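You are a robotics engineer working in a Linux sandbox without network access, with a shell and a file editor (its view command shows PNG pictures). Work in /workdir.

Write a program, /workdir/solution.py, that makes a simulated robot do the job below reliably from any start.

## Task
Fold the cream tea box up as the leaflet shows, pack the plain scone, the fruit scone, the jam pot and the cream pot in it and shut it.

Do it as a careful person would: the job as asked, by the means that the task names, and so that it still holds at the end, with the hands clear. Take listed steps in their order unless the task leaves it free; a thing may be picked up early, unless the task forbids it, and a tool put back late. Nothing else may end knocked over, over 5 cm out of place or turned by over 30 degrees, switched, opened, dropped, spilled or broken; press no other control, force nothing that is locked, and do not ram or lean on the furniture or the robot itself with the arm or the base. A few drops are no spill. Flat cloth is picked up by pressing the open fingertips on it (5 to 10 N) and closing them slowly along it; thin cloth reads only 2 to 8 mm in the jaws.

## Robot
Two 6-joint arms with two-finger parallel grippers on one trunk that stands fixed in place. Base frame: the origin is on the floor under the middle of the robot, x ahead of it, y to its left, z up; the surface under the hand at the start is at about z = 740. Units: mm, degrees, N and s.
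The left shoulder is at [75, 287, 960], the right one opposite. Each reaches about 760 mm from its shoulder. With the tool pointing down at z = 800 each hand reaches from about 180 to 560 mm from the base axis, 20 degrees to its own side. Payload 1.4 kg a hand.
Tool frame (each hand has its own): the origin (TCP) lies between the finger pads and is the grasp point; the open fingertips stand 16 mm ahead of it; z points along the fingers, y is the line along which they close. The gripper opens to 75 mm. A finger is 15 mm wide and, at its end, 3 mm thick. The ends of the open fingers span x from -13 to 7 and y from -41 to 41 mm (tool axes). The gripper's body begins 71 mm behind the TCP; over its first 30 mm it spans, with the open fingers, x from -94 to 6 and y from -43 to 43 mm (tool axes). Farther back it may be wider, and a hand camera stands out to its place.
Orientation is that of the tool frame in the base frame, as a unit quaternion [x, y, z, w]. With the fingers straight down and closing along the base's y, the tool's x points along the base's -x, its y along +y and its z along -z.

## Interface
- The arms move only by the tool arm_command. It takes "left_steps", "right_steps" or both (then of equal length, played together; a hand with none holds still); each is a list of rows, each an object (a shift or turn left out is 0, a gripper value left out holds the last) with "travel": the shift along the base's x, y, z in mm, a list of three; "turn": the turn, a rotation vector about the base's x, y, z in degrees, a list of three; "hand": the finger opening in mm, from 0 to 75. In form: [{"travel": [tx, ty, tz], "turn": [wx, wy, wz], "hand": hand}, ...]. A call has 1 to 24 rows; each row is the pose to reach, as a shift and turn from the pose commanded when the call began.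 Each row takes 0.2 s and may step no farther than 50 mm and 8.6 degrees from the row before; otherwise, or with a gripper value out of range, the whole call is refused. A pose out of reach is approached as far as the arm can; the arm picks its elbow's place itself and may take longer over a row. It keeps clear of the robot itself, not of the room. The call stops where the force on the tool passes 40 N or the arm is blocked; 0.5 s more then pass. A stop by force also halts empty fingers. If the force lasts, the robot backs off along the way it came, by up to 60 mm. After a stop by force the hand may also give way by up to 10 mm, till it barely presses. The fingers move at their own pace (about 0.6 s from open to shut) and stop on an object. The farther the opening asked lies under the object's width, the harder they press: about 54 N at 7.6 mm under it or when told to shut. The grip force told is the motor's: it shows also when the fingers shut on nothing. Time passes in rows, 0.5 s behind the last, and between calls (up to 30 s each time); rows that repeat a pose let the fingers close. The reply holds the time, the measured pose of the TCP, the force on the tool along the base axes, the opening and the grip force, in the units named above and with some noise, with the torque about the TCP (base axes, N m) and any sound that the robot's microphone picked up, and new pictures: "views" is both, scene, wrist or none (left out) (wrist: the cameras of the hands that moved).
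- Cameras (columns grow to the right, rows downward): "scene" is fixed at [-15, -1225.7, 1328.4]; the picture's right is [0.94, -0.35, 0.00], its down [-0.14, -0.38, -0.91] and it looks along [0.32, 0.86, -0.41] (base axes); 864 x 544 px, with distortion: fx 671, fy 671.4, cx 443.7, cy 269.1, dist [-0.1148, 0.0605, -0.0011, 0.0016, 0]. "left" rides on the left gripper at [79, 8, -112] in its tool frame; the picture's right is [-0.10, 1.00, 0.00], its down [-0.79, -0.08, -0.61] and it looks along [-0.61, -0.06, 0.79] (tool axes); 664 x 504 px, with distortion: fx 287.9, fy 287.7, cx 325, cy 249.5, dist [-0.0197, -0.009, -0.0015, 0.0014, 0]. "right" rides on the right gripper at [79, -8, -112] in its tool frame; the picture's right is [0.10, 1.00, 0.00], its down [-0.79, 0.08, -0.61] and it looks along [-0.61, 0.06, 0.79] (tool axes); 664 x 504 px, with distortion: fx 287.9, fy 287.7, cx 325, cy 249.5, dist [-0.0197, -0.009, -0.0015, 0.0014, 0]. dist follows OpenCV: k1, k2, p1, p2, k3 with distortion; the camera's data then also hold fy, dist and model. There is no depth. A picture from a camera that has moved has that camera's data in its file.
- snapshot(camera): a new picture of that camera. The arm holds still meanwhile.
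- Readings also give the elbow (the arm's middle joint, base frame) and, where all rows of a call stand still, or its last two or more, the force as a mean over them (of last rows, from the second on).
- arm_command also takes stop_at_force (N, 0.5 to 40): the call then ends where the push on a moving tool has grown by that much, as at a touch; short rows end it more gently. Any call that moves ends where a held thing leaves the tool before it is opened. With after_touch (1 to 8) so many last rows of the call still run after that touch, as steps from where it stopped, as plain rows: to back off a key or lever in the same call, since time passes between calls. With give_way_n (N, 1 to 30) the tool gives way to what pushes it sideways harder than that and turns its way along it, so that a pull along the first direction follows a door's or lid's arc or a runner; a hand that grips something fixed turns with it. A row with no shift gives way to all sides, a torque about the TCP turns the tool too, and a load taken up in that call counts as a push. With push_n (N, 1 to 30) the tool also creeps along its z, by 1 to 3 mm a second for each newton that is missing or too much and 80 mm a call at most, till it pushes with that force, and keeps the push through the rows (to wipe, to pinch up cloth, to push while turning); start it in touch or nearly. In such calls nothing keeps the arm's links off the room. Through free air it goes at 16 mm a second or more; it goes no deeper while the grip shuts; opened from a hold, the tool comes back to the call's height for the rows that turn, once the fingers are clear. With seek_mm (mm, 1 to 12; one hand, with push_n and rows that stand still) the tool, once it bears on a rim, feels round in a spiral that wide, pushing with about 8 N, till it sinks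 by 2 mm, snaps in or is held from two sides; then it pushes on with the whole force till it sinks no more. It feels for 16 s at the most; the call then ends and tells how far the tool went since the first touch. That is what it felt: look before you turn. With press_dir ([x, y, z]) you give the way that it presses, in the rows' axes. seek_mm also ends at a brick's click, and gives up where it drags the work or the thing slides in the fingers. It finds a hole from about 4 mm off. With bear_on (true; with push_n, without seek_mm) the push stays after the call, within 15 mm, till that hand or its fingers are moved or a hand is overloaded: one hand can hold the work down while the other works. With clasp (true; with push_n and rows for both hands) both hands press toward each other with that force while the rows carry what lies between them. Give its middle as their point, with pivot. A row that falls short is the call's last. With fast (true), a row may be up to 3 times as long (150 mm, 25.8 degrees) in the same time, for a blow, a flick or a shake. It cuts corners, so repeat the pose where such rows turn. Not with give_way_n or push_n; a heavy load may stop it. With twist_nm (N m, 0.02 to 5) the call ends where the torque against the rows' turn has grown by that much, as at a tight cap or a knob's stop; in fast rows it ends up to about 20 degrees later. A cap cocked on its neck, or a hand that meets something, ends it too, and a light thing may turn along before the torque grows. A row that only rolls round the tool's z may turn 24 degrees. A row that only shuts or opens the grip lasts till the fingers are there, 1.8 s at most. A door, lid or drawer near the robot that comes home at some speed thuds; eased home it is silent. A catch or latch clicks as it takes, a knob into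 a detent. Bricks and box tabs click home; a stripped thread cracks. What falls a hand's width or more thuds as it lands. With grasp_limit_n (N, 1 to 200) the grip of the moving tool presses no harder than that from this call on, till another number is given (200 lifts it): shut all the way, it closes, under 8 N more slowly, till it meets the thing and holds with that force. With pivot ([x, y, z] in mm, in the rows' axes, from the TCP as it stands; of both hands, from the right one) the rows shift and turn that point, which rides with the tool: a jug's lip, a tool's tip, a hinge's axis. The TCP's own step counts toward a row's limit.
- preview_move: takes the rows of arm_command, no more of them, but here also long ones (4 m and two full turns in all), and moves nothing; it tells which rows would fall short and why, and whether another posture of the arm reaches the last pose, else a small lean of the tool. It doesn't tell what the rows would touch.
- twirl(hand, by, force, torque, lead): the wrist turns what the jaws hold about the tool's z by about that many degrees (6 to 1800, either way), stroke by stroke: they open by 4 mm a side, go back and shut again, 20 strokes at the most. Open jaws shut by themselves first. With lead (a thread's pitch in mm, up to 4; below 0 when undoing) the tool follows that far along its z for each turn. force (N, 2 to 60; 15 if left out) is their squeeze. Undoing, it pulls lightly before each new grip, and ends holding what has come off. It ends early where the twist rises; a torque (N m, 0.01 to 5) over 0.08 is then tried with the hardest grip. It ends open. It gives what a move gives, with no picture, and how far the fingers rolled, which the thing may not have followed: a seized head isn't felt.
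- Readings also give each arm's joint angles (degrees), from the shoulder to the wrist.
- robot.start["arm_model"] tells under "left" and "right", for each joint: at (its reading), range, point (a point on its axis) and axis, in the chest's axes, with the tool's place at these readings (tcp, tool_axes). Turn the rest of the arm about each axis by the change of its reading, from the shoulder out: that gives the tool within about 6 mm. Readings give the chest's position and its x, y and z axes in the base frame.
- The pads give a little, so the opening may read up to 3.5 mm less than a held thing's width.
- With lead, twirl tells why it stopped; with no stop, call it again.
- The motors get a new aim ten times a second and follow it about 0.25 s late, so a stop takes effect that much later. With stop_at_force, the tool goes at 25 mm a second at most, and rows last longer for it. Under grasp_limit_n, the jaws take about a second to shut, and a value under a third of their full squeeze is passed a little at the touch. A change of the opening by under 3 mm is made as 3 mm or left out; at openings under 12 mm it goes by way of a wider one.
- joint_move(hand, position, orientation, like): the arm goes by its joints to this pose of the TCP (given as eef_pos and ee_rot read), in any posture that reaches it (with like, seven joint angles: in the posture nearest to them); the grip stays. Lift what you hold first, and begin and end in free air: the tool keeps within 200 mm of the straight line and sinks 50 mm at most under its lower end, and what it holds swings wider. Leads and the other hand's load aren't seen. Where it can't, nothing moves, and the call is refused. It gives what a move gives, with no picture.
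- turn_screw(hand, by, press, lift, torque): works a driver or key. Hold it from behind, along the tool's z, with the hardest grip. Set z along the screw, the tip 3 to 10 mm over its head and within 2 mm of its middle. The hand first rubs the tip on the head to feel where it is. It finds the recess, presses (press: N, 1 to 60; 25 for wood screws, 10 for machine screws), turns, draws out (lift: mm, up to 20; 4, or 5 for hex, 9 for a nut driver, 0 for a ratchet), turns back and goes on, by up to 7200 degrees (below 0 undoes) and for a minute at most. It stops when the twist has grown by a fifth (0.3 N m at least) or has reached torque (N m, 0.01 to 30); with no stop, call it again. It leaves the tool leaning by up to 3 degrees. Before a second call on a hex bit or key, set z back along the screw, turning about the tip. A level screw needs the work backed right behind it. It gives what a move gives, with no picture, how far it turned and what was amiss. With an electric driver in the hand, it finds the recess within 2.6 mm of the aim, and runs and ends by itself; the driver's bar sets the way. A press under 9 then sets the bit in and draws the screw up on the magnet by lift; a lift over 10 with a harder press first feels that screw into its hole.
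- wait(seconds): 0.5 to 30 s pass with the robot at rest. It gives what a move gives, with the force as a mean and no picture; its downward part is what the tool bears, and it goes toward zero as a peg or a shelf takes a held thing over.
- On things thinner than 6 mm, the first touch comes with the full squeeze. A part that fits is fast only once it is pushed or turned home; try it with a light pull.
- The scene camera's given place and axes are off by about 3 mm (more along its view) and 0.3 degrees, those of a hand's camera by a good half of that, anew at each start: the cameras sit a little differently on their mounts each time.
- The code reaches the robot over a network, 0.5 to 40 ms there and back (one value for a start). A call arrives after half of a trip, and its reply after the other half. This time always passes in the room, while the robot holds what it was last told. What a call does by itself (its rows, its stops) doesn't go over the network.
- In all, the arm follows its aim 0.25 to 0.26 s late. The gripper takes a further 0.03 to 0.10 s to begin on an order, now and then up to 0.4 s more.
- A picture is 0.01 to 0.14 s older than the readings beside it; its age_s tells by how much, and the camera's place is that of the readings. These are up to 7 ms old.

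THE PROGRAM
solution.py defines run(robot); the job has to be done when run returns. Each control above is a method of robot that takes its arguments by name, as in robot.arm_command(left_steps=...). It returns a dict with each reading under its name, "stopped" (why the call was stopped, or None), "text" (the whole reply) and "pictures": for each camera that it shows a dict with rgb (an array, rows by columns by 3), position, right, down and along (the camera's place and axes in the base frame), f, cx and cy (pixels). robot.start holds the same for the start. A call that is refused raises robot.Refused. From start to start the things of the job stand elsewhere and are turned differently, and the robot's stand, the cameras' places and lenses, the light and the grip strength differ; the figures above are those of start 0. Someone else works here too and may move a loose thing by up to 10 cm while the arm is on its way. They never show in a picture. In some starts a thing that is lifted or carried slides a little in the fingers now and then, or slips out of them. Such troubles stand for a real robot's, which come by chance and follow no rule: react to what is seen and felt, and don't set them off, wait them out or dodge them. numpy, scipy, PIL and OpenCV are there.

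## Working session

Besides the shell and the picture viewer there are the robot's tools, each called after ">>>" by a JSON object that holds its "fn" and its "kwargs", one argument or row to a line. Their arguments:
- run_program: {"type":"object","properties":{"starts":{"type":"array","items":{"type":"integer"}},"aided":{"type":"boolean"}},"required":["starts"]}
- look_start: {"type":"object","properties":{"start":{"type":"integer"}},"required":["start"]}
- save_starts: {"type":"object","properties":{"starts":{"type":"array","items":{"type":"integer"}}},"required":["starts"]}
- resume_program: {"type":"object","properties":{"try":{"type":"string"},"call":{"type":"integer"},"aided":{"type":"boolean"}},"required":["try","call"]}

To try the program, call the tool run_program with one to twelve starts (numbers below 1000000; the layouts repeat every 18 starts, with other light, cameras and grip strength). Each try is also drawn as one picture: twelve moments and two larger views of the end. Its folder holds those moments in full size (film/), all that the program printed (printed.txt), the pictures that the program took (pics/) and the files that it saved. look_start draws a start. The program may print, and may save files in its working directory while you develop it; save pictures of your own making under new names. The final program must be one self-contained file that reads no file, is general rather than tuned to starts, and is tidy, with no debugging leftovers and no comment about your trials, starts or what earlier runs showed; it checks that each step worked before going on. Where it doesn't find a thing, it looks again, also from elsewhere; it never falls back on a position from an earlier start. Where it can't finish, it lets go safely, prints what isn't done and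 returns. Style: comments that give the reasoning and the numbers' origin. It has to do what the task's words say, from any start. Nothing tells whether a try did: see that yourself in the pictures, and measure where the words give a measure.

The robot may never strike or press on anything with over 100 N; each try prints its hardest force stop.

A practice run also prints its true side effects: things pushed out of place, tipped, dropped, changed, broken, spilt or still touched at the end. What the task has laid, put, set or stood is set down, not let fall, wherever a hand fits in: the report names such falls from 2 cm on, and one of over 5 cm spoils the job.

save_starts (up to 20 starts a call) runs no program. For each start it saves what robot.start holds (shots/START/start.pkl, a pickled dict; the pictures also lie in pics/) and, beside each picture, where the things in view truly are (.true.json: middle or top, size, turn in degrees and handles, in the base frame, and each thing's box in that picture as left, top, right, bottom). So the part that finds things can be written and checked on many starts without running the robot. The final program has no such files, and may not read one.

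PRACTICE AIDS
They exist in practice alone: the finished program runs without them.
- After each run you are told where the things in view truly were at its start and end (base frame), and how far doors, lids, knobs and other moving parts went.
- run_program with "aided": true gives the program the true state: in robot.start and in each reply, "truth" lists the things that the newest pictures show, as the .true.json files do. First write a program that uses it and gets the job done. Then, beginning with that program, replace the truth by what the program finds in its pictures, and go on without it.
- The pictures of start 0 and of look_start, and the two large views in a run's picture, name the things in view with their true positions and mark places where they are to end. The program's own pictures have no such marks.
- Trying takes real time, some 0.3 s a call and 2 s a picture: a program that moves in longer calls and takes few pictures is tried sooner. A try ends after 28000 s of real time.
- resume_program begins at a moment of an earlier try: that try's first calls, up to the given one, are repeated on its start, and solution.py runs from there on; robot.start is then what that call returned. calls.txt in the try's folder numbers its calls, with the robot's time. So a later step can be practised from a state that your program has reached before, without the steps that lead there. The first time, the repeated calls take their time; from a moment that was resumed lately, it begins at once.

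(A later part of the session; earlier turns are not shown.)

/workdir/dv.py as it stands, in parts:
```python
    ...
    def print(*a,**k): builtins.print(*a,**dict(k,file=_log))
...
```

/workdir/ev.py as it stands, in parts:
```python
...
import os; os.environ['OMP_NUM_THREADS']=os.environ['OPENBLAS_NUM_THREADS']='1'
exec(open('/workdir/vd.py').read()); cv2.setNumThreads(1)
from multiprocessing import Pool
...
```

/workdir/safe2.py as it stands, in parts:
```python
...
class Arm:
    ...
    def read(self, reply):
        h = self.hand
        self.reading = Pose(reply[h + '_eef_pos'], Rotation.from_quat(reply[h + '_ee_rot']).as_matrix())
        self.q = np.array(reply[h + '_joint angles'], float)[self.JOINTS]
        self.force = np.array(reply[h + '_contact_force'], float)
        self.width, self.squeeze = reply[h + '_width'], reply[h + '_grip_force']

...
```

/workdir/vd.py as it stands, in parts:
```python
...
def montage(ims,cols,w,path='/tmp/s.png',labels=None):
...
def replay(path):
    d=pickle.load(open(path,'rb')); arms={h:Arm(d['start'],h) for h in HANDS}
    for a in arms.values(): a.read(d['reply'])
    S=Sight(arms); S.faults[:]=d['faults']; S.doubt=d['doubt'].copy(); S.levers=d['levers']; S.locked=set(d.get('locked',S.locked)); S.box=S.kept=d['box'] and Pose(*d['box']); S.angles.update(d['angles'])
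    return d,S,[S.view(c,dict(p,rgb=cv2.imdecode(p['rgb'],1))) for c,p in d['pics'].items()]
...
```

```bash
cd /workdir && cat src/d_pack.py src/e_job.py
```

```text
# ---------------------------------------------------------------- packing

class Packer(Folder):
    """Finds the food and sets it into the box. An item's place is the middle of its foot, in the base frame."""

    TRAY = 5        # height of a tray's floor
    GRIP = 21       # height of the grasp point over an item's foot, which leaves the fingertips 3 mm off the floor
    CARRY = 60      # height of a carried item's foot: over the walls, even after it has slid by 10 mm

    def __init__(self, robot):
        super().__init__(robot)
        self.packed = {}    # where each item stands, in the frame of the box

    def headroom(self, start, end):
        """The height at which a fingertip clears the card on the straight way between two places."""
        card, way = self.box.at(self.outline()), np.linspace(start, end, 20)
        near = np.linalg.norm(card[:, None, :2] - way[:, :2], axis=2).min(1) < 75
        return max(self.SAFE, card[near, 2].max(initial=0) + 22)

    def go(self, hand, pose):
        self.travel({hand: pose}, **{hand: self.headroom(self.arms[hand].pose.p, pose.p)})

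    def park(self, hand):
        """Take a hand out of the other's way, to where it looks at the box."""
        if SIGN[hand] * self.arms[hand].pose.p[1] < 280:
            self.go(hand, Pose((330, 290 * SIGN[hand], TABLE + 235), turn(Z, -15 * SIGN[hand]) @ DOWN, 75))

    def glimpse(self, name, hand):
        """The item's place as this hand's camera sees it (None if it doesn't), and how well it matches."""
        view, height = self.views([hand])[0], FOOD[name].height
        taken = [self.box.at(spot) for other, spot in self.packed.items() if other != name]
        top, match = view.food(name, TABLE + CARD + height, taken)
        around = view.project(top + [40 * vec(*cos_sin(a), 0) - height * Z for a in range(0, 360, 15)])
        floor = TABLE + (self.TRAY if np.mean(view.sample(view.tint, around) > 2.1) > 0.2 else
                         CARD if np.abs(self.box.local(top)[:2]).max() < 84 else 0)
        return view.ground(view.project(top), floor + height) - height * Z if match > 0.5 else None, match

    def find(self, name):
        """Look the item's side of the table over, from near to far, then the box, then the other side."""
        sightings = []
        for hand in FOOD[name].hand, OTHER[FOOD[name].hand]:
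            self.park(OTHER[hand])
            for x, y, lean in (330, 390, 15), (370, 380, 30), (300, 330, 0), (320, 150, 5):
                place = vec(x, y * SIGN[hand], TABLE + 235)
                self.go(hand, Pose(place, self.facing(hand, place, lean), 75))
                sightings.append(self.glimpse(name, hand))
                # The other kind of scone matches by 0.8 at the most.
                if sightings[-1][1] > (0.85 if 'scone' in name else 0.6):
                    break
            foot = max(sightings, key=lambda sighting: sighting[1])[0]
            if foot is not None:
                return foot
        raise Trouble(f'the {name} is not to be seen')

    def carriage(self, name, start, R):
        """Poses that take an item from just over its place to just over its spot, where the tool has the axes R."""
        end = self.place(FOOD[name].hand, vec(*FOOD[name].spot, self.CARRY + self.GRIP), R, np.zeros(3))
        way = [Pose((*start.p[:2], end.p[2]), start.R), end]
        high = self.headroom(start.p, end.p) + 12
        if high > self.SAFE + 25:
            # The item stays low until it is behind the raised lid, and crosses that where the arm reaches highest.
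            behind = Pose(self.box.at((0, self.outline()[:, 1].min() - 70, self.CARRY + self.GRIP)), end.R)
            way[1:1] = [behind] + [p.shifted(Z * (high - p.p[2])) for p in (behind, end)]
        return way

    def choose(self, name, foot):
        """Tool axes for taking the item and for setting it down, with one lean, that keep the whole way in reach."""
        hand = FOOD[name].hand
        arm, height = self.arms[hand], {hand: self.headroom(self.arms[hand].pose.p, foot)}
        # In the box the jaws close across the diagonal, or, under the lid, nearly along the sides.
        yaws = (-35, -55) if hand == 'left' else (10, 25)
        for swing, yaw, lean in itertools.product((0, 40, -40), yaws, (24, 15, 32, 7, 40)):
            taking, putting = self.facing(hand, foot, lean, swing), turn(Z, yaw) @ stance(hand, Y, 0, lean)
            way = [Pose(foot + (self.GRIP + z) * Z, taking) for z in (65, 0)]
            way += self.carriage(name, way[0], putting)
            way.append(way[-1].shifted(-self.CARRY * Z))
            if min(arm.solve(pose)[1] for pose in way) > 7 and self.route({hand: way}, height):
                return taking, putting
        raise Trouble(f'the {name} is out of reach')

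    def aim_at(self, name, foot):
        """Bring the open jaws down over the item, looking on the way, for it may be moved meanwhile."""
        hand = FOOD[name].hand
        for _ in range(4):
            taking, putting = self.choose(name, foot)
            for height in 65, 38:
                pose = Pose(foot + (self.GRIP + height) * Z, taking, 75)
                self.go(hand, pose) if height > 50 else self.move({hand: pose}, rest=2)
                expected, foot = foot, self.glimpse(name, hand)[0]
                if foot is None:
                    raise Trouble(f'the {name} has gone')
                if np.linalg.norm(foot - expected) > 25:
                    break
            else:
                return Pose(foot + self.GRIP * Z, taking), putting
        raise Trouble(f'the {name} does not stay put')

    def holds(self, name):
        arm = self.arms[FOOD[name].hand]
        return 1.5 * FOOD[name].radius < arm.width < 56 and arm.squeeze > 1

    def bear(self, name, poses, **options):
        """Move the hand that holds the item, and see that it still does."""
        self.move({FOOD[name].hand: poses}, carrying=True, **options)
        if not self.holds(name):
            raise Trouble(f'the {name} is not in the hand')

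    def set_down(self, name, pose):
        hand = FOOD[name].hand
        self.bear(name, pose.shifted(14 * Z), step=14)
        self.bear(name, pose.shifted(2 * Z), step=6, rest=2)
        self.grip(hand, self.arms[hand].width + 12)
        self.move({hand: [pose.shifted(35 * Z), pose.shifted(65 * Z).opened(75)]}, step=15, rest=2)

    def carry(self, name, foot):
        """Take the item to its spot in the box. If that fails with the item in hand, it is put back."""
        hand, arm = FOOD[name].hand, self.arms[FOOD[name].hand]
        self.park(OTHER[hand])
        grasp, putting = self.aim_at(name, foot)
        self.move({hand: [grasp.shifted(34 * Z), grasp]}, step=8, rest=1)
        # A scone dents from 7 N on.
        self.grip(hand, 0, 4 if 'scone' in name else 12)
        way = self.carriage(name, grasp, putting)
        try:
            self.bear(name, way[0], step=12)
            for pose in way[1:]:
                self.bear(name, pose, step=28, twist=6)
            self.wait(0.5)
            self.look()
            end = self.carriage(name, grasp, putting)[-1]
            self.bear(name, end)
            self.set_down(name, end.shifted((CARD - self.CARRY) * Z))
        except (Trouble, self.robot.Refused):
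            self.put_back(name, way, grasp)
            raise

    def put_back(self, name, way, grasp):
        """Return an item that is still in the hand by the way it came; failing that, lower it until it touches."""
        hand, arm = FOOD[name].hand, self.arms[FOOD[name].hand]
        for _ in range(3):
            with contextlib.suppress(Trouble, self.robot.Refused):
                if self.holds(name):
                    back = min(range(len(way)), key=lambda i: np.linalg.norm(way[i].p - arm.pose.p))
                    self.bear(name, way[back::-1], step=20)
                    self.set_down(name, grasp)
        if self.holds(name):
            with contextlib.suppress(Trouble):
                self.bear(name, Pose((*arm.pose.p[:2], TABLE + self.GRIP), arm.pose.R), step=5, stop_at_force=6)
            self.grip(hand, 75)


# ---------------------------------------------------------------- the job

class Job(Packer):
    """The leaflet's steps. Each is checked by sight or by sound, and repeated until it holds."""

    def work(self, what, done, act, *creases, tries=4):
        """Repeat act(attempt) until done(). The act gives the angles it should leave, as a start for the look."""
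        for attempt in range(tries):
            if done():
                return
            try:
                self.angles.update(act(attempt) or {})
            except (Trouble, self.robot.Refused) as trouble:
                print(f'{what}: {trouble}')
                self.retreat()
            self.inspect(*creases)
        if not done():
            raise Trouble(f'could not {what}')

    def fold_sides(self):
        for s, hand in ((1, 'left'), (-1, 'right')):
            name, *ears = (SIDES[s] + part for part in (' side', ' front ear', ' back ear'))

            def act(attempt):
                start = self.angles[name]
                if start > 7:
                    # Past 136 degrees the ears meet the card and bend back, which takes 4.5 N more.
                    self.sweep(name, hand, (0, -55 * s), (84 * s, 60 * s), s * X, 43, 148 - 2 * s + 3 * (start > 70), 4.5)
                    return {name: 86, **dict.fromkeys(ears, -12)}
                if s > 0:
                    self.peel()
                else:
                    self.tip('left', 1, 45, (-97, -50), (-84, 0), -X, 46)
                return {name: 15}

            self.work(f'raise the {name}', lambda: self.angles[name] > 82, act, name, *ears, tries=7)

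    def fold_ears(self, hand, end, order, angle):
        names = {s: f'{SIDES[s]} {end} ear' for s in order}

        def out():
            # A side that leans in shows that its ear has caught in a slot before it was creased.
            return [s for s in order if self.angles[names[s]] < 76 or self.angles[SIDES[s] + ' side'] > 93 and end == 'front']

        def act(attempt):
            sides = out()
            self.ears(hand, sides, angle + 4 * attempt)
            return {names[s]: 92 for s in sides}

        self.work(f'turn the {end} ears in', lambda: not out(), act, *names.values(), tries=3)

    def fold_front(self):
        if self.clicks >= 2:
            return
        self.fold_ears('left', 'front', (-1, 1), 142)
        wall = 'front wall', 'wall top', 'inner wall'

        def start(attempt):
            self.tip('right', -1, -62, (5, 112), (0, 89), Y, 33 + 4 * attempt, lean=34)
            return {'front wall': 13}

        def roll(attempt):
            self.roll(self.angles['front wall'], self.angles['wall top'] + self.angles['inner wall'])
            return dict(zip(wall, (89, 81, 99) if self.clicks else (52, 53, 10)))

        self.work('start the front wall', lambda: self.angles['front wall'] > 8, start, 'front wall')
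        # A side that leans out lifts the tip of its ear into the way of the inner wall.
        for s, side in SIDES.items():
            with contextlib.suppress(Trouble):
                self.work(f'set the {side} side upright', lambda: self.angles[side + ' side'] > 85.5 or self.angles['front wall'] > 75,
                          lambda attempt: self.nudge(s, 3 * attempt), side + ' side', tries=2)
        self.work('latch the front wall', lambda: self.clicks >= 2, roll, *wall, tries=4)
        self.seat()
        # The latched wall holds itself, the front ears and the sides square.
        square = dict(zip(wall, (89, 88, 91)), **{side + part: 90 for side in SIDES.values() for part in (' side', ' front ear')})
        self.angles.update(square)
        self.sight.locked.update(square)
        self.inspect()

    def fold_back_ears(self):
        self.fold_ears('right', 'back', (1, -1), 146)

    def fold_wings(self):
        for s in (-1, 1):
            name = SIDES[s] + ' wing'

            def act(attempt):
                start = self.angles[name]
                if start > 7:
                    self.sweep(name, 'right', (-30 * s, -178), (79.5 * s, -268), s * X, 33.5, 141 + 4 * (start > 70),
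                               width=34, away=42, inset=9, over=-35)
                    return {name: 87}
                self.tip('left', -s, 0, (93 * s, -230), (84 * s, 0), s * X, 43, follow=0.7 if s > 0 else 1, lean=35)
                return {name: 15}

            self.work(f'fold the {name}', lambda: self.angles[name] > 84, act, name, tries=6)

    def fold_flap(self):
        def act(attempt):
            start = self.angles['flap']
            if start > 7:
                self.sweep('flap', 'right', (0, -175), (0, -300.2), -Y, 34, 94 + 8 * (start > 35),
                           lean=5, width=34, away=42, inset=8)
                return {'flap': 58}
            self.tip('left', -1, -30, (0, -318), (0, -300.2), -Y, 38, follow=0.3)
            return {'flap': 13}

        self.work('fold the flap', lambda: self.angles['flap'] > 48, act, 'flap', tries=6)

    def fold_back(self):
        def act(attempt):
            if self.angles['back wall'] + self.angles['lid'] > 13:
                self.raise_wall()
                return {'back wall': 46, 'lid': 10}
            self.lift_lid()
            return {'back wall': 20, 'lid': 0}

        # It springs back to about half, and stands only once the lid is shut.
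        self.work('raise the back wall', lambda: self.angles['back wall'] > 34, act, 'back wall', 'lid', tries=5)

    def pack(self):
        for name, food in FOOD.items():
            foot = None
            for _ in range(5):
                try:
                    foot = self.find(name) if foot is None else foot
                    if np.linalg.norm(self.box.local(foot)[:2] - food.spot) < 12:
                        self.packed[name] = self.box.local(foot)
                        break
                    self.carry(name, foot)
                    foot = self.glimpse(name, food.hand)[0]
                except (Trouble, self.robot.Refused) as trouble:
                    print(f'pack the {name}: {trouble}')
                    foot = None
            else:
                raise Trouble(f'could not pack the {name}')

    def shut(self):
        def act(attempt):
            self.shut_lid()
            return {'back wall': 88, 'lid': 94, 'flap': 85}

        self.inspect('back wall', 'lid')
        self.work('shut the lid', lambda: self.angles['back wall'] > 80 and self.angles['lid'] > 86, act, 'back wall', 'lid')


def run(robot):
    job = Job(robot)
    steps = [('find the blank', job.survey), ('raise the sides', job.fold_sides), ('roll the front wall', job.fold_front),
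             ('turn the back ears in', job.fold_back_ears), ('fold the wings', job.fold_wings),
             ('fold the flap', job.fold_flap), ('raise the back wall', job.fold_back),
             ('pack the food', job.pack), ('shut the lid', job.shut)]
    for i, (_, step) in enumerate(steps):
        try:
            step()
        except (Trouble, robot.Refused) as trouble:
            print(f'Stopped: {trouble}. Not done:', ', '.join(what for what, _ in steps[i:]))
            job.retreat()
            return
    print('The box is folded, packed and shut.')
```

```bash
cd /workdir && cat dv.py; cat lg.py; cat vd.py
```

```text
# development wrapper: logging, comparison with the truth, checkpoints for resume
import sys,pickle,glob,os,copy,time,traceback
for _f in sorted(glob.glob('/workdir/src/*.py')): exec(compile(open(_f).read().replace('\ndef run(','\ndef real_run('),_f,'exec'))
import builtins
if 'MOCK' not in globals():
    _log=open('log.txt','w',buffering=1)
    def print(*a,**k): builtins.print(*a,**dict(k,file=_log))
def main(robot,f,state=None):
    d=Dev(robot,state)
    try: f(d); builtins.print('done')
    except Exception as e: traceback.print_exc(file=_log); builtins.print('FAILED',repr(e))
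np.set_printoptions(suppress=True,linewidth=200,precision=1)
SHORT={'right side':'RS','left side':'LS','right front ear':'RFE','left front ear':'LFE','right back ear':'RBE','left back ear':'LBE','front wall':'FW','wall top':'WT','inner wall':'IW','back wall':'BW','lid':'LID','lid flap':'FL','right lid wing':'RW','left lid wing':'LW'}
MINE={v:k.replace('right','near').replace('left','far').replace('lid ','') for k,v in SHORT.items()}
class Spy:
    "wraps the robot, keeps the truth"
    def __init__(s,robot):
        s.r=robot; s.start=dict(robot.start); s.Refused=robot.Refused; s.T={}; s.n=0; s.fresh=set(); s.see(s.start); s.last=s.start
        if 'arm_model' not in s.start: s.start['arm_model']=pickle.load(open('/workdir/shots/0/start.pkl','rb'))['arm_model']
    def see(s,r):
        if r.get('truth') is not None and 'clock' in r:
            s.fresh={t['name'] for t in r['truth']}; s.T.update({t['name']:t for t in r['truth']}); s.derive()
        s.clock=r.get('clock',getattr(s,'clock',0))
    def derive(s):
        N='cream tea box '; s.extra=set()
        if N[:-1] not in s.fresh: return
        loc=lambda n,k:s.pose().local(s.T[N+n][k])[1:]-(0,1.3)
        put=lambda n,a:(s.T.setdefault(N+n,{'axis':[-1,0,0]}).update(now=a),s.extra.add(N+n))
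        hinge=None
        if N+'lid' in s.fresh: hinge=loc('lid','pivot')
        elif N+'lid flap' in s.fresh:
            v=loc('lid flap','pivot')-(-89,0); L=np.linalg.norm(v)
            lid=np.degrees(np.arccos(np.clip((L*L-43.2**2-168**2)/2/43.2/168,-1,1)))
            if N+'back wall' not in s.fresh: put('back wall',np.degrees(np.arctan2(v[1],-v[0])-np.arcsin(168*np.sin(np.radians(lid))/L))%360)
            put('lid',lid)
        if hinge is not None and N+'back wall' not in s.fresh: put('back wall',np.degrees(np.arctan2(hinge[1],-89-hinge[0])))
    extra=()
    def __getattr__(s,k):
        def f(**kw):
            r=getattr(s.r,k)(**kw); s.n+=1; s.see(r)
            if 'left_eef_pos' in r: s.last=r
            ex=[l for l in r['text'].split('\n') if l and not l.startswith(('left_','right_','chest','clock','every row','left joints','right joints','pic'))]
            if ex and k!='snapshot': print('   !',s.n,k,str(ex)[:200])
            return r
        return f
    def pose(s):
        b=s.T['cream tea box']; c=b['centre']; yaw=b['yaw']%360-180
        for n,sg in (('cream tea box back wall',-1),('cream tea box front wall',1)):
            if n in s.fresh:
                a=s.T[n]['axis']; yaw=np.clip(np.degrees(np.arctan2(sg*a[1],sg*a[0])),yaw-.5,yaw+.5)
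        return Pose((c[0],c[1],740),turn(Z,yaw))
    def angles(s):
        out={}
        for k,v in SHORT.items():
            k='cream tea box '+k
            if k in s.T: out[v]=(s.T[k]['now'],'' if k in s.fresh else '~' if k in s.extra else '?')
        return out
class Dev(Job):
    SAVE=('sight','room','clicks','gauge','notes')
    def __init__(s,robot,state=None):
        Job.__init__(s,Spy(robot)); s.spy=s.robot; s.mock=type(robot).__name__=='Mock'; s.gauge=None; s.shown={}; s.notes={}; s.log=[]; s.dir=os.getcwd()
        if s.mock:
            for a in s.arms.values(): a.fault[:]=0
        if state:
            d=[pickle.load(open(f,'rb')) for f in glob.glob(f'/workdir/runs/{state}/ck_*.pkl')]; d=min(d,key=lambda d:abs(d['clock']-s.spy.clock)); print('resumed',d['tag'],d['clock'],s.spy.clock)
            g=s.sight; g.faults[:]=d['faults']; g.doubt=d['doubt']; g.levers=d['levers']; g.locked=set(d.get('locked',g.locked)); g.box=g.kept=Pose(*d['box']); s.angles.update(d['angles'])
            s.room=Room.__new__(Room); s.room.__dict__.update(d['room']); s.clicks=d['clicks']; s.gauge=d['gauge'] and Pose(*d['gauge']); s.spy.T={**d['T'],**s.spy.T}; s.spy.n=d['n']; s.notes=d['notes']
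            s.__dict__.update(d.get('more',{}))
            for h,a in s.arms.items():
                new=Arm(d['start'],h); a.__dict__.update({k:v for k,v in new.__dict__.items() if k in('home','range','points','axes','tool')}); a.command=Pose(*d['cmd'][h])
            s.spy.start.update(d['start'])
    def state(s):
        g=s.sight; P=lambda p:p and (p.p,p.R)
        return dict(clock=s.spy.clock,n=s.spy.n,faults=g.faults.copy(),doubt=g.doubt.copy(),levers=g.levers,locked=set(g.locked),box=P(g.kept),angles=dict(s.angles),room=s.room and s.room.__dict__,clicks=s.clicks,gauge=P(s.gauge),T=copy.deepcopy(s.spy.T),notes=s.notes,
                    cmd={h:P(a.command) for h,a in s.arms.items()},start={k:v for k,v in s.spy.start.items() if k not in('pictures','truth')},more={k:getattr(s,k) for k in('packed','seen') if hasattr(s,k)})
    def checkpoint(s,tag):
        if not s.mock: pickle.dump(dict(s.state(),tag=tag),open(f'ck_{s.spy.n:04d}.pkl','wb'))
    def true_box(s):
        t=s.spy.pose(); return Pose(s.gauge.at(t.p),s.gauge.R@t.R)
    def report(s,full=False):
        out=f'box{s.box.p[:2]} {s.box.yaw:.1f}'; T=s.spy.angles()
        if 'cream tea box' in s.spy.T and not s.mock:
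            if s.gauge is None: t=s.spy.pose(); R=s.box.R@t.R.T; s.gauge=Pose(s.box.p-R@t.p,R)
            t=s.true_box(); out+=f' err{t.local(s.box.p)[:2]} {s.box.yaw-t.yaw:.1f}'
        for k,n in MINE.items():
            a=s.angles[n]; t,q=T.get(k,(a,'?')); old=s.shown.get(k,(0,0))
            if abs(a-old[0])>2.5 or abs(t-old[1])>2.5 or (abs(a-t)>4 and q!='?') or (full and abs(a)>2): out+=f' {k}={a:.0f}/{t:.0f}{q}'; s.shown[k]=(a,t)
        return out
    def say(s,tag,*hands,point=TIP):
        print(s.spy.n,f'{s.spy.clock:.0f}s',tag,*[f"{h[0].upper()}{s.box.local(s.arms[h].pose.at(point))} F{s.arms[h].force@s.box.R} w{s.arms[h].width}" for h in hands],
              ' '.join(f'{k}={t:.1f}{q}' for k,(t,q) in s.spy.angles().items() if k in s.watch),('tb'+str(s.box.local(s.true_box().p)[:2])) if s.gauge else '',s.tab() if 'IW' in s.watch else '')
    watch=()
    def shot(s,*cams):
        for c in cams: s.robot.snapshot(camera=c)
    def views(s,cameras=HANDS):
        pics={c:s.robot.snapshot(camera=c)['pictures'][c] for c in cameras}
        s.entry=dict(s.state(),room=None,pics={c:dict(p,rgb=cv2.imencode('.png',np.asarray(p['rgb']))[1]) for c,p in pics.items()},reply={k:v for k,v in s.spy.last.items() if k not in('pictures','truth')},truth=s.spy.angles(),creases=(),caller=sys._getframe(2).f_code.co_name)
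        s.entry['n']=s.spy.n; pickle.dump(s.entry,open(f'look_{s.spy.n:04d}.pkl','wb'))
        return [s.sight.view(c,p) for c,p in pics.items()]
    def survey(s):
        if s.mock:
            s.sight.release(s.spy.pose()); s.room=Room.__new__(Room); s.room.edge=0; s.room.free=np.full((10,10),99.); return
        if s.room: return
        Job.survey(s); print(s.spy.n,'survey',s.report(),'edge',s.room.edge,*[a.fault[16:19] for a in s.arms.values()]); s.checkpoint('survey')
    def look(s,*creases,cameras=HANDS):
        if s.mock: return True
        t=time.time(); views=s.views(cameras); s.entry.update(creases=creases,caller=sys._getframe(1).f_code.co_name); pickle.dump(s.entry,open(f'look_{s.spy.n:04d}.pkl','wb'))
        ok=s.sight.update(views,creases); sh=copy.deepcopy(s.sight).fit(copy.deepcopy(views),(2,),learn=False)
        print(s.spy.n,f'{s.spy.clock:.0f}s','  ',s.entry['caller'],'' if ok else 'FAILED',np.round(np.array(sh)*100).astype(int),s.report())
        if s.trust:
            for k,(t,q) in s.spy.angles().items():
                if q!='?' and abs(s.angles[MINE[k]]-t)>s.trust: print('   OVERRIDE',k); s.angles[MINE[k]]=t
        return ok
    trust=0
    def inspect(s,*c): Job.inspect(s,*c); s.checkpoint('inspect')
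    def touch(s,*a): z=Job.touch(s,*a); print('   floor',round(z,1)); return z
    def lay(s,*a,**k):
        if not s.mock: Job.lay(s,*a,**k)
    def place(s,hand,spot,R,point=TIP,width=None,force=None):
        p=Job.place(s,hand,spot,R,point,width,force)
        if force is not None: p.nominal=(s.box.tool(spot,R,point,width),s.box.R@force)
        return p
    def move(s,goals,**kw):
        if s.mock:
            for h,g in goals.items():
                g=g[-1] if isinstance(g,list) else g; n=getattr(g,'nominal',None)
                s.spy.r.actual[h]=n and (s.arms[h].as_read(n[0]),-n[1]+3*Z)
        r=Job.move(s,goals,**kw)
        if s.trace: s.say('mv',*s.trace)
        return r
    trace=()
    def grip(s,hand,width,limit=200):
        r=Job.grip(s,hand,width,limit)
        if s.trace: s.say(f'grip {width}/{limit}',*s.trace)
        return r
    def tab(s):
        T=s.spy.angles(); a=np.cumsum([T[k][0] for k in('FW','WT','IW')]); v=lambda a:vec(*cos_sin(a))
        return 'tab'+str(vec(89,1.35)+43*v(a[0])+6.7*v(a[1])+44.2*v(a[2]))
    def wait(s,seconds):
        Job.wait(s,seconds)
        if seconds>=3 and not s.mock:
            T=s.spy.angles(); print('      held',*[f'{k}={t:.0f}{q}' for k,(t,q) in T.items() if abs(t-s.angles[MINE[k]])>6 and q!='?'],'F',*[a.force@s.box.R for a in s.arms.values()])
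    def item(s,name):
        t=s.spy.T.get(name)
        return None if t is None or s.gauge is None else s.gauge.at(t['centre'])
    def glimpse(s,name,hand):
        f,m=Job.glimpse(s,name,hand); t=s.item(name); T=s.spy.T.get(name,{})
        print(s.spy.n,f'{s.spy.clock:.0f}s  see',name[:5],f if f is None else np.round(f),f'{m:.2f}','' if t is None or f is None else f'err{(f-t)[:2]} z{T["foot_top_z"][0]:.0f}','' if name in s.spy.fresh else 'stale',f'TILT{T["tilt"]}' if T.get('tilt',0)>5 else '')
        return f,m
    def bear(s,name,poses,**k):
        try: Job.bear(s,name,poses,**k)
        finally:
            a=s.arms[FOOD[name].hand]; t=s.item(name)
            if t is None or np.linalg.norm(t-a.pose.p+(0,0,6))>7 or not s.holds(name): print(s.spy.n,'   bear z',round(a.pose.p[2]-740),'w',a.width,None if t is None else np.round(t-a.pose.p),'tilt',s.spy.T.get(name,{}).get('tilt'),'' if name in s.spy.fresh else 'stale')
def _logged(name):
    f=getattr(Job,name)
    def g(s,*a,**k):
        print(s.spy.n,f'{s.spy.clock:.0f}s',name.upper(),*[np.round(x.p[:2]) if isinstance(x,Pose) else round(x) if isinstance(x,float) else x for x in a if not isinstance(x,(tuple,np.ndarray))])
        r=f(s,*a,**k)
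        if name=='roll' and s.mock: s.clicks=2
        return r
    setattr(Dev,name,g)
for _n in ('slide','haul','peel','sweep','tip','ears','nudge','roll','seat','lift_lid','raise_wall','shut_lid','carry'):
    if hasattr(Job,_n): _logged(_n)

STEPS=('survey','fold_sides','fold_front','fold_back_ears','fold_wings','fold_flap','fold_back','pack','shut')
def whole(d,first='survey',last='shut'):
    for n in STEPS[STEPS.index(first):STEPS.index(last)+1]: getattr(d,n)()
    d.shot('scene'); print('END',d.report(True))
# compact view of a run's log: python3 lg.py 074_start2 [from [to]]
import sys,re,os
lo=int(sys.argv[2]) if len(sys.argv)>2 else 0; hi=int(sys.argv[3]) if len(sys.argv)>3 else 1e9; n=0; out=[]
for l in open(f'/workdir/runs/{sys.argv[1]}/log.txt' if os.path.exists(f'/workdir/runs/{sys.argv[1]}/log.txt') else f'/workdir/runs/{sys.argv[1]}/printed.txt'):
    l=l.strip(); m=re.match(r'!? ?(\d+) ',l)
    if m: n=int(m.group(1))
    if not l or l.startswith(('....','File','~~','^^')) or not lo<=n<=hi or re.search(r"\['stops so far[^']*'\]",l): continue
    if ' approach ' in l and 'FAILED' not in l and not re.search(r'=',l): continue
    l=re.sub(r'^(\d+) \d+s +',r'\1 ',l); l=re.sub(r'\s+',' ',l).replace('[ ','[').replace('inspect','i').replace('approach','a').replace('. ',' ').replace('.]',']')
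    l=re.sub(r'box\[(\d+)\.?\d? (-?\d+)\.?\d?\]',r'(\1,\2)',l); l=re.sub(r' err\[.*?\] \S+','',l); l=l.replace('hand out of reach, aed as far as the arm can','OOR').replace(' (1 is at the shoulder)','').replace('arm_command ','')
    l=re.sub(r"'stops so far[^']*', ",'',l); l=re.sub(r' \(the readings are.*| ?; the commanded pose.*|; another posture.*','',l); l=l.replace('the force on the tool passed its limit at','FORCE').replace('preview_move','pv').replace(' hand would fall short','').replace('the arm would meet the other arm','OTHER').replace("the arm can't take that pose from this posture",'POSTURE'); l=re.sub(r'\(row \d+: ','(',l); l=l.replace('short by ','')
    if out and l.startswith('!') and re.sub(r'^! \d+','',l)==re.sub(r'^! \d+','',out[-1]): continue
    if l.startswith(('Traceback','self.','raise ','d.')): continue
    if l.startswith('held'): l=re.sub(r' F \[.*','',l)
    out.append(l[:190])
print(' | '.join(out))
# offline helpers for the vision code
import sys,pickle,json,time,glob,os
for f in ('a_core','b_sight'): exec(compile(open(f'/workdir/src/{f}.py').read(),f'/workdir/src/{f}.py','exec'))
from PIL import Image
np.set_printoptions(suppress=True,linewidth=220,precision=2)
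def start(n): return pickle.load(open(f'/workdir/shots/{n}/start.pkl','rb'))
def things(n): return {t['name']:t for c in('scene','left','right') for t in json.load(open(f'/workdir/shots/{n}/pics/000_{c}.true.json'))['things']}
def overlay(S,v,K=2,radius=2,crop=True):
    im=cv2.resize(np.clip(v.rgb,0,255).astype(np.uint8),None,fx=K,fy=K,interpolation=cv2.INTER_CUBIC)
    m=cv2.resize(np.isnan(v.white).astype(np.uint8),None,fx=K,fy=K,interpolation=cv2.INTER_NEAREST)>0; im[m]=im[m]*0.7+(0,0,50)
    _,_,uv,out,_=S.card.edges(S.card.frames(S.box,S.angles),v)
    if not len(uv): return im
    off,cl=v.steps(uv,out,radius)
    for q,o,c in zip(uv,off,cl): cv2.circle(im,tuple(((q+.5)*K*16-8).astype(int)),20,(0,0,255) if c!=c else (0,200,0) if c>.3 and abs(o)<1.2 else (255,0,0),-1,cv2.LINE_AA,4)
    if crop:
        a=np.maximum(uv.min(0)-25,0).astype(int)*K; b=(uv.max(0)+25).astype(int)*K; im=im[a[1]:b[1],a[0]:b[0]]
    return im
def montage(ims,cols,w,path='/tmp/s.png',labels=None):
    ims=[cv2.resize(i,None,fx=min(w/i.shape[1],w*.76/i.shape[0]),fy=min(w/i.shape[1],w*.76/i.shape[0]),interpolation=cv2.INTER_AREA) for i in ims]
    rows=[]
    for r in range(0,len(ims),cols):
        h=max(i.shape[0] for i in ims[r:r+cols]); row=np.zeros((h,w*cols,3),np.uint8)
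        for k,i in enumerate(ims[r:r+cols]):
            row[:i.shape[0],k*w:k*w+i.shape[1]]=i
            if labels: cv2.putText(row,str(labels[r+k]),(k*w+3,14),0,.5,(0,255,255),1)
        rows.append(row)
    Image.fromarray(np.vstack(rows)).save(path)
SHORT={'right side':'RS','left side':'LS','right front ear':'RFE','left front ear':'LFE','right back ear':'RBE','left back ear':'LBE','front wall':'FW','wall top':'WT','inner wall':'IW','back wall':'BW','lid':'LID','lid flap':'FL','right lid wing':'RW','left lid wing':'LW'}
MINE={v:k.replace('right','near').replace('left','far').replace('lid ','') for k,v in SHORT.items()}
def replay(path):
    d=pickle.load(open(path,'rb')); arms={h:Arm(d['start'],h) for h in HANDS}
    for a in arms.values(): a.read(d['reply'])
    S=Sight(arms); S.faults[:]=d['faults']; S.doubt=d['doubt'].copy(); S.levers=d['levers']; S.locked=set(d.get('locked',S.locked)); S.box=S.kept=d['box'] and Pose(*d['box']); S.angles.update(d['angles'])
    return d,S,[S.view(c,dict(p,rgb=cv2.imdecode(p['rgb'],1))) for c,p in d['pics'].items()]
def cmp(d,S): return ' '.join(f'{k}={S.angles[MINE[k]]:.0f}/{t:.0f}{q}' for k,(t,q) in d['truth'].items() if abs(t-S.angles[MINE[k]])>3)
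```

```bash
cd /workdir && python3 lg.py 090_start149 280 530; echo; echo; python3 lg.py 090_start153 150 260; ls runs/090_start149 | head -50 | tr '\n' ' '
```

```text
285 i [90 90] (383,9) -1.7 RW=90/90 LW=44/51 | 285 SWEEP far wing right 34 141 | 289 a [80 67] (383,8) -1.8 LW=50/51 | held LW=146 | 301 i [88 87] (387,6) -3.9 LW=84/86 | 301 TIP left -1 -30 38 | 301 HAUL [383 50] | 315 i [89 91] (381,47) -0.2 | held BW=-27 LID=-8 FL=47 | 334 i [82 82] (380,47) -0.1 RBE=85/88 LBE=100/95? BW=1/6~ LID=-2/3 FL=18/18? | 334 SWEEP flap right 34 94 | 338 a [59 79] (379,46) -0.2 LBE=100/95 BW=2/-6 LID=-3/3 | held BW=-6 LID=5 FL=103 | 350 i [89 83] (380,46) -0.1 BW=1/2~ LID=-2/4 FL=59/60 | 350 LIFT_LID | 354 a [60 84] box[380.4 46 ] -0.1 LBE=97/95? LID=-2/4 | held BW=60~ | 369 i [90 86] (381,44) -0.2 RBE=87/88 BW=22/21~ LID=-2/-1 | 369 RAISE_WALL | 373 a [52 58] (382,-18) 1.4 LW=76/85? | 380 i [90 89] (381,45) -0.3 LBE=94/95 LW=84/85 | 380 RAISE_WALL | held BW=91~ LID=18 | 396 i [88 89] (380,43) -0.4 BW=44/43 LID=5/6 | 401 see plain [459 267 745] 0.93 | 401 CARRY plain scone | 405 see plain [462 267 745] 0.98 | 407 see plain [462 267 745] 0.96 | 410 bear z 78 w 39.8 [0 3 -18] tilt 1 | 411 bear z 81 w 39.8 [1 -0 -19] tilt 1 | 414 carry [41 81] (380,44) -0.2 LID=6/9~ | 415 bear z 79 w 39.8 [0 1 -19] tilt 1 | 416 bear z 37 w 39.8 [0 1 -19] tilt 1 | 420 see plain [417 76 743] 0.91 | 423 see fruit [533 220 745] 0.82 | 426 see fruit [532 220 745] 0.90 | 426 CARRY fruit scone | 430 see fruit [538 218 745] 0.92 | 432 see fruit [539 218 745] 0.91 | 439 carry [77 81] (379,44) -0.2 LID=6/0~ | 445 see fruit [349 77 743] 0.94 | 450 see jam p [329 -474 745] 0.84 | 450 CARRY jam pot | 454 see jam p [329 -473 745] 0.85 | 456 see jam p [330 -473 745] 0.81 | 462 bear z 224 w 38.1 [-4 5 -3] tilt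 1 | 466 carry [79 65] (379,44) -0.3 LID=5/6? | 472 see jam p [412 11 743] 0.88 | 475 see cream [412 -508 745] 0.89 | 475 CARRY cream pot | 479 see cream [412 -508 745] 0.92 | 481 see cream [412 -508 745] 0.97 | 491 carry [81 74] (380,44) -0.3 | 497 see cream [348 12 743] 0.98 | 501 i [86 87] (381,43) -0.5 BW=47/44~ LID=1/6 | 501 SHUT_LID | 505 a [69 79] (381,44) -0.3 RBE=92/88? LID=2/6 | ! 513 ['stopped in row 6 (right hand): FORCE 45 N | shut the lid: stopped in row 6 (right hand): FORCE 45 N | 522 i [88 80] (379,57) -1.9 RBE=88/88 LBE=95/100? BW=47/46~ LID=21/22 LW=85/75 | 522 SHUT_LID | 526 a [71 78] (379,58) -1.7 LW=76/75?


154 i [91 86] (390,104) 1.5 LS=88/87? | 154 ROLL 12 2 | 158 a [90 70] (390,103) 1.2 LW=5/1? | ! 172 ['heard: click, click'] | 181 i [90 87] (390,104) 1.2 RFE=85/90 LFE=86/90 FW=90/89 WT=82/82 IW=99/97 | 181 SEAT | 185 a [87 86] (389,104) 1.2 RFE=85/90 | 193 i [90 88] (388,103) 1.3 RFE=90/90 LFE=90/90 WT=88/89 IW=91/90 | 193 EARS right [1, -1] 146 | turn the back ears in: no way for the arms | 200 i [88 85] (388,104) 1.3 | 200 EARS right [1, -1] 150 | turn the back ears in: no way for the arms | 207 i [88 85] (388,104) 1.3 | 207 EARS right [1, -1] 154 | turn the back ears in: no way for the arms | 214 i [88 85] box[388.4 104 ] 1.3 | whole(d) | <run_path>.Trouble: could not turn the back ears in
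calls.txt ck_0012.pkl ck_0024.pkl ck_0052.pkl ck_0068.pkl ck_0087.pkl ck_0103.pkl ck_0123.pkl ck_0142.pkl ck_0156.pkl ck_0183.pkl ck_0195.pkl ck_0215.pkl ck_0234.pkl ck_0250.pkl ck_0269.pkl ck_0285.pkl ck_0301.pkl ck_0315.pkl ck_0334.pkl ck_0350.pkl ck_0369.pkl ck_0380.pkl ck_0396.pkl ck_0501.pkl ck_0522.pkl ck_0543.pkl ck_0564.pkl ck_0585.pkl film film.png log.txt look_0004.pkl look_0008.pkl look_0012.pkl look_0016.pkl look_0024.pkl look_0028.pkl look_0052.pkl look_0056.pkl look_0068.pkl look_0072.pkl look_0087.pkl look_0091.pkl look_0103.pkl look_0107.pkl look_0123.pkl look_0127.pkl look_0142.pkl look_0146.pkl 
```

```bash
cd /workdir && ls runs/090_start149/film runs/090_start149/pics | tail -30 | tr '\n' ' '; sed -n 505,516p runs/090_start149/calls.txt | cut -c1-260; cat > /tmp/a.py <<'E'
exec(open('/workdir/vd.py').read())
ims=[]
for n in (505,522):
    d,S,V=replay(f'runs/090_start149/look_{n:04d}.pkl')
    print(n,{k:(round(t),q) for k,(t,q) in d['truth'].items()})
    for v in V: ims.append(np.clip(v.rgb,0,255).astype(np.uint8))
montage(ims,2,664)
E
python3 /tmp/a.py
```

```text
555_right.json 555_right.png 572_left.json 572_left.png 573_right.json 573_right.png 576_left.json 576_left.png 577_right.json 577_right.png 593_left.json 593_left.png 594_right.json 594_right.png 597_left.json 597_left.png 598_right.json 598_right.png 615_left.json 615_left.png 616_right.json 616_right.png 619_left.json 619_left.png 620_right.json 620_right.png 637_left.json 637_left.png 638_right.json 638_right.png 505 848.1 s snapshot
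506 850.3 s arm_command
507 852.2 s arm_command
508 856.1 s arm_command
509 858.4 s arm_command
510 859.5 s arm_command
511 860.9 s arm_command
512 863.8 s arm_command
513 865.3 s arm_command
514 866.5 s arm_command
515 867.6 s arm_command
516 869.3 s arm_command
505 {'RS': (90, ''), 'LS': (91, ''), 'RFE': (90, ''), 'LFE': (90, ''), 'RBE': (88, '?'), 'LBE': (95, '?'), 'FW': (89, ''), 'WT': (89, ''), 'IW': (90, ''), 'BW': (44, '~'), 'LID': (6, ''), 'FL': (60, ''), 'RW': (89, '?'), 'LW': (85, '?')}
522 {'RS': (90, ''), 'LS': (91, '?'), 'RFE': (90, ''), 'LFE': (90, '?'), 'RBE': (88, ''), 'LBE': (100, '?'), 'FW': (89, ''), 'WT': (87, ''), 'IW': (92, ''), 'BW': (46, '~'), 'LID': (22, ''), 'FL': (60, ''), 'RW': (89, ''), 'LW': (75, '')}
```

View /tmp/s.png

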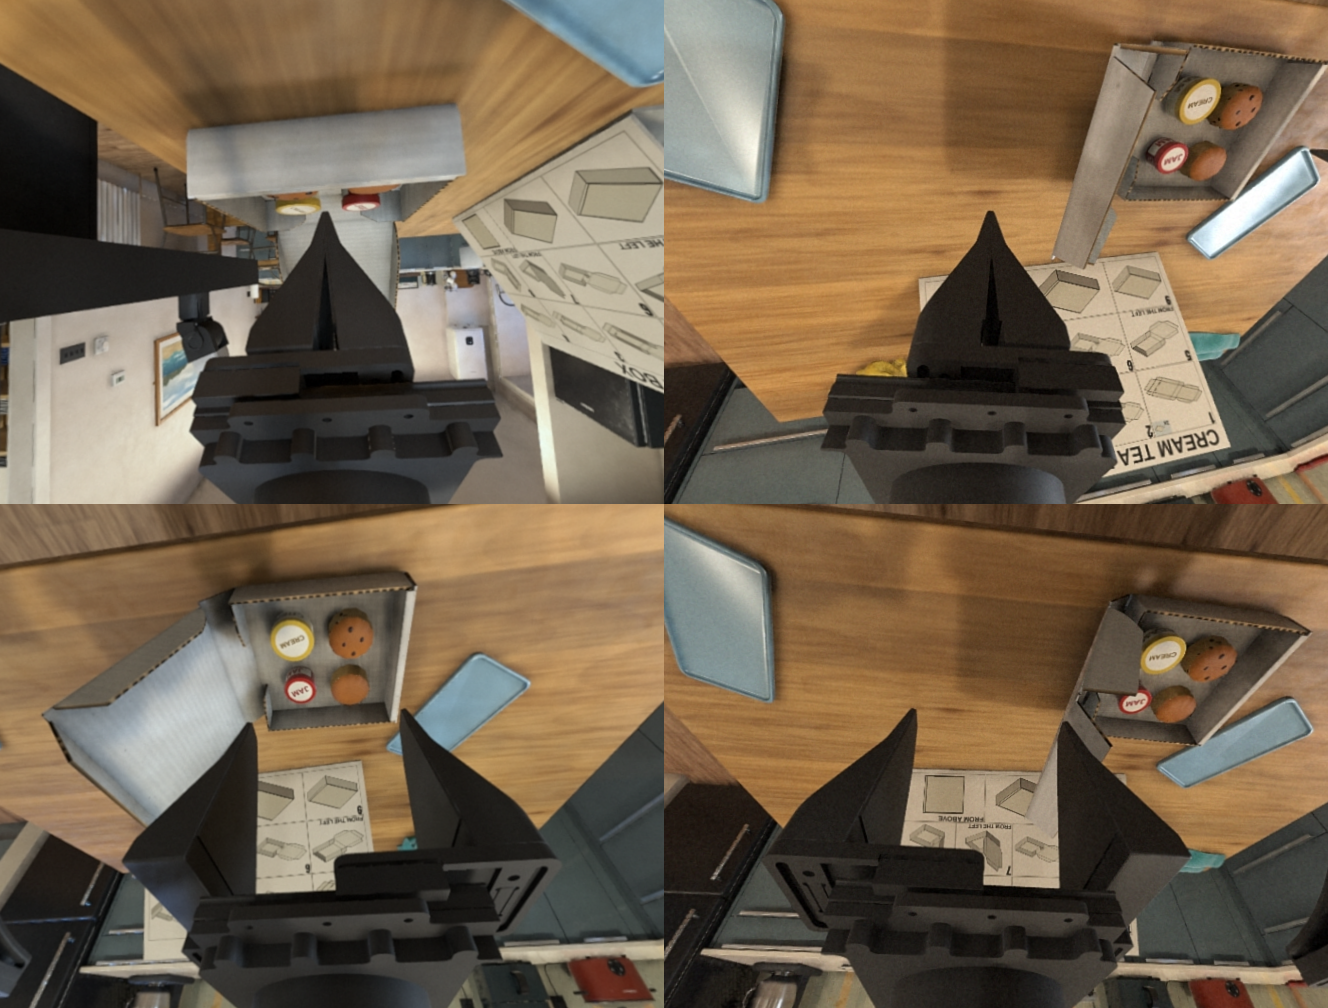

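```bash
cd /workdir && for r in runs/090_start* runs/08[5-9]_start*; do echo -n "$(basename $r): "; grep -A6 -E "SWEEP (far|near) wing" $r/log.txt | grep -E "SWEEP (far|near) wing|held|inspect" | grep -oE "SWEEP (far|near) wing|held.*|[RL]W=[0-9]+/[0-9]+\??" | sed -E 's/ F \[.*//; s/SWEEP //; s/ wing//; s/held/pk/' | tr '\n' ' '; grep -h "^END" $r/log.txt | grep -oE "(RS|LS|RW|LW|LID|BW|FL)=[0-9]+/[0-9]+.?" | sed -E 's/=[0-9]+\//=/' | tr '\n' ' '; echo; done
```

```text
090_start144: near pk RW=148 RW=89/88 pk BW=-12 LID=12 LW=34 far pk LW=87 RW=89/88 LW=44/50 far pk LW=146 LW=84/86 pk BW=-26 LID=-8 FL=46 RS=90  LS=90? BW=87  LID=95  FL=84  RW=88  LW=86? 
090_start145: near pk RW=157 RW=95/94 pk BW=-11 LID=12 LW=34 far pk LW=85 RW=94/94 LW=43/49 far pk LW=158 LW=93/94 pk BW=-26 LID=-8 FL=46 RS=90  LS=91? BW=87  LID=95  FL=84  RW=90  LW=94? 
090_start147: near pk RW=158 RW=96/95 pk BW=-9 LID=12 LW=34 far pk LW=130 RW=95/95 LW=65/68 far pk LW=160 LW=95/95 pk BW=-25 LID=-9 FL=46 RS=90  LS=90? BW=87  LID=95  FL=85  RW=90  LW=95? 
090_start148: near pk RW=148 RW=89/88 pk BW=-10 LID=12 LW=34 far pk LW=79 RW=88/88 LW=39/45 far pk LW=143 LW=83/84 far pk LW=160 LW=96/96 pk BW=-26 LID=-8 FL=46 
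090_start149: near pk RW=150 RW=90/90 pk BW=-11 LID=12 LW=34 far pk LW=88 RW=90/90 LW=44/51 far pk LW=146 LW=84/86 
090_start150: near pk RW=153 RW=92/91 pk BW=-6 LID=10 LW=34 far pk LW=80 RW=90/91? LW=40/46 far pk LW=146 LW=84/86 RS=90  LS=91? BW=87  LID=95  FL=84  RW=90  LW=86? 
090_start151: near pk RW=153 RW=92/91 pk BW=-12 LID=13 LW=35 far pk LW=82 LW=41/47 far pk LW=157 RW=92/91 LW=92/92 pk BW=-27 LID=-8 FL=47 RS=90  LS=90? BW=87~ LID=95  FL=84  RW=90  LW=92? 
090_start153: 
090_start154: near pk RW=158 RW=95/94 pk BW=-10 LID=13 LW=34 far pk LW=85 RW=95/94 LW=42/48 far pk LW=159 LW=94/95 pk BW=-26 LID=-8 FL=47 RS=90  LS=91? BW=87  LID=95  FL=85  RW=90  LW=95? 
090_start157: near pk RW=151 RW=91/90 pk BW=-11 LID=13 LW=34 far pk LW=82 RW=90/90 LW=42/47 far pk LW=155 LW=91/92 pk BW=-26 LID=-8 FL=46 RS=90  LS=90? BW=87  LID=95  FL=84  RW=90  LW=92? 
090_start158: near RW=7/16 pk RW=147 RW=88/87 far pk LW=81 LW=41/46 far pk LW=149 LW=87/88 pk BW=-25 LID=-9 FL=46 RS=90  LS=90? BW=87~ LID=95  FL=84  RW=88  LW=88? 
090_start160: near pk RW=150 RW=90/89 pk BW=-9 LID=12 LW=34 far pk LW=85 RW=89/89 LW=43/49 far pk LW=158 LW=94/94 pk BW=-25 LID=-8 FL=46 RS=90  LS=90? BW=87  LID=95  FL=85  RW=89  LW=94? 
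085_start128: RS=90  LS=90? BW=87  LID=95  FL=85  RW=88  LW=92? 
085_start130: 
085_start131: 
085_start133: 
085_start134: RS=90  LS=90? BW=87  LID=95  FL=84  RW=88  LW=91? 
085_start137: 
086_start131: 
087_start131: 
088_start131: 
089_start128: 
```

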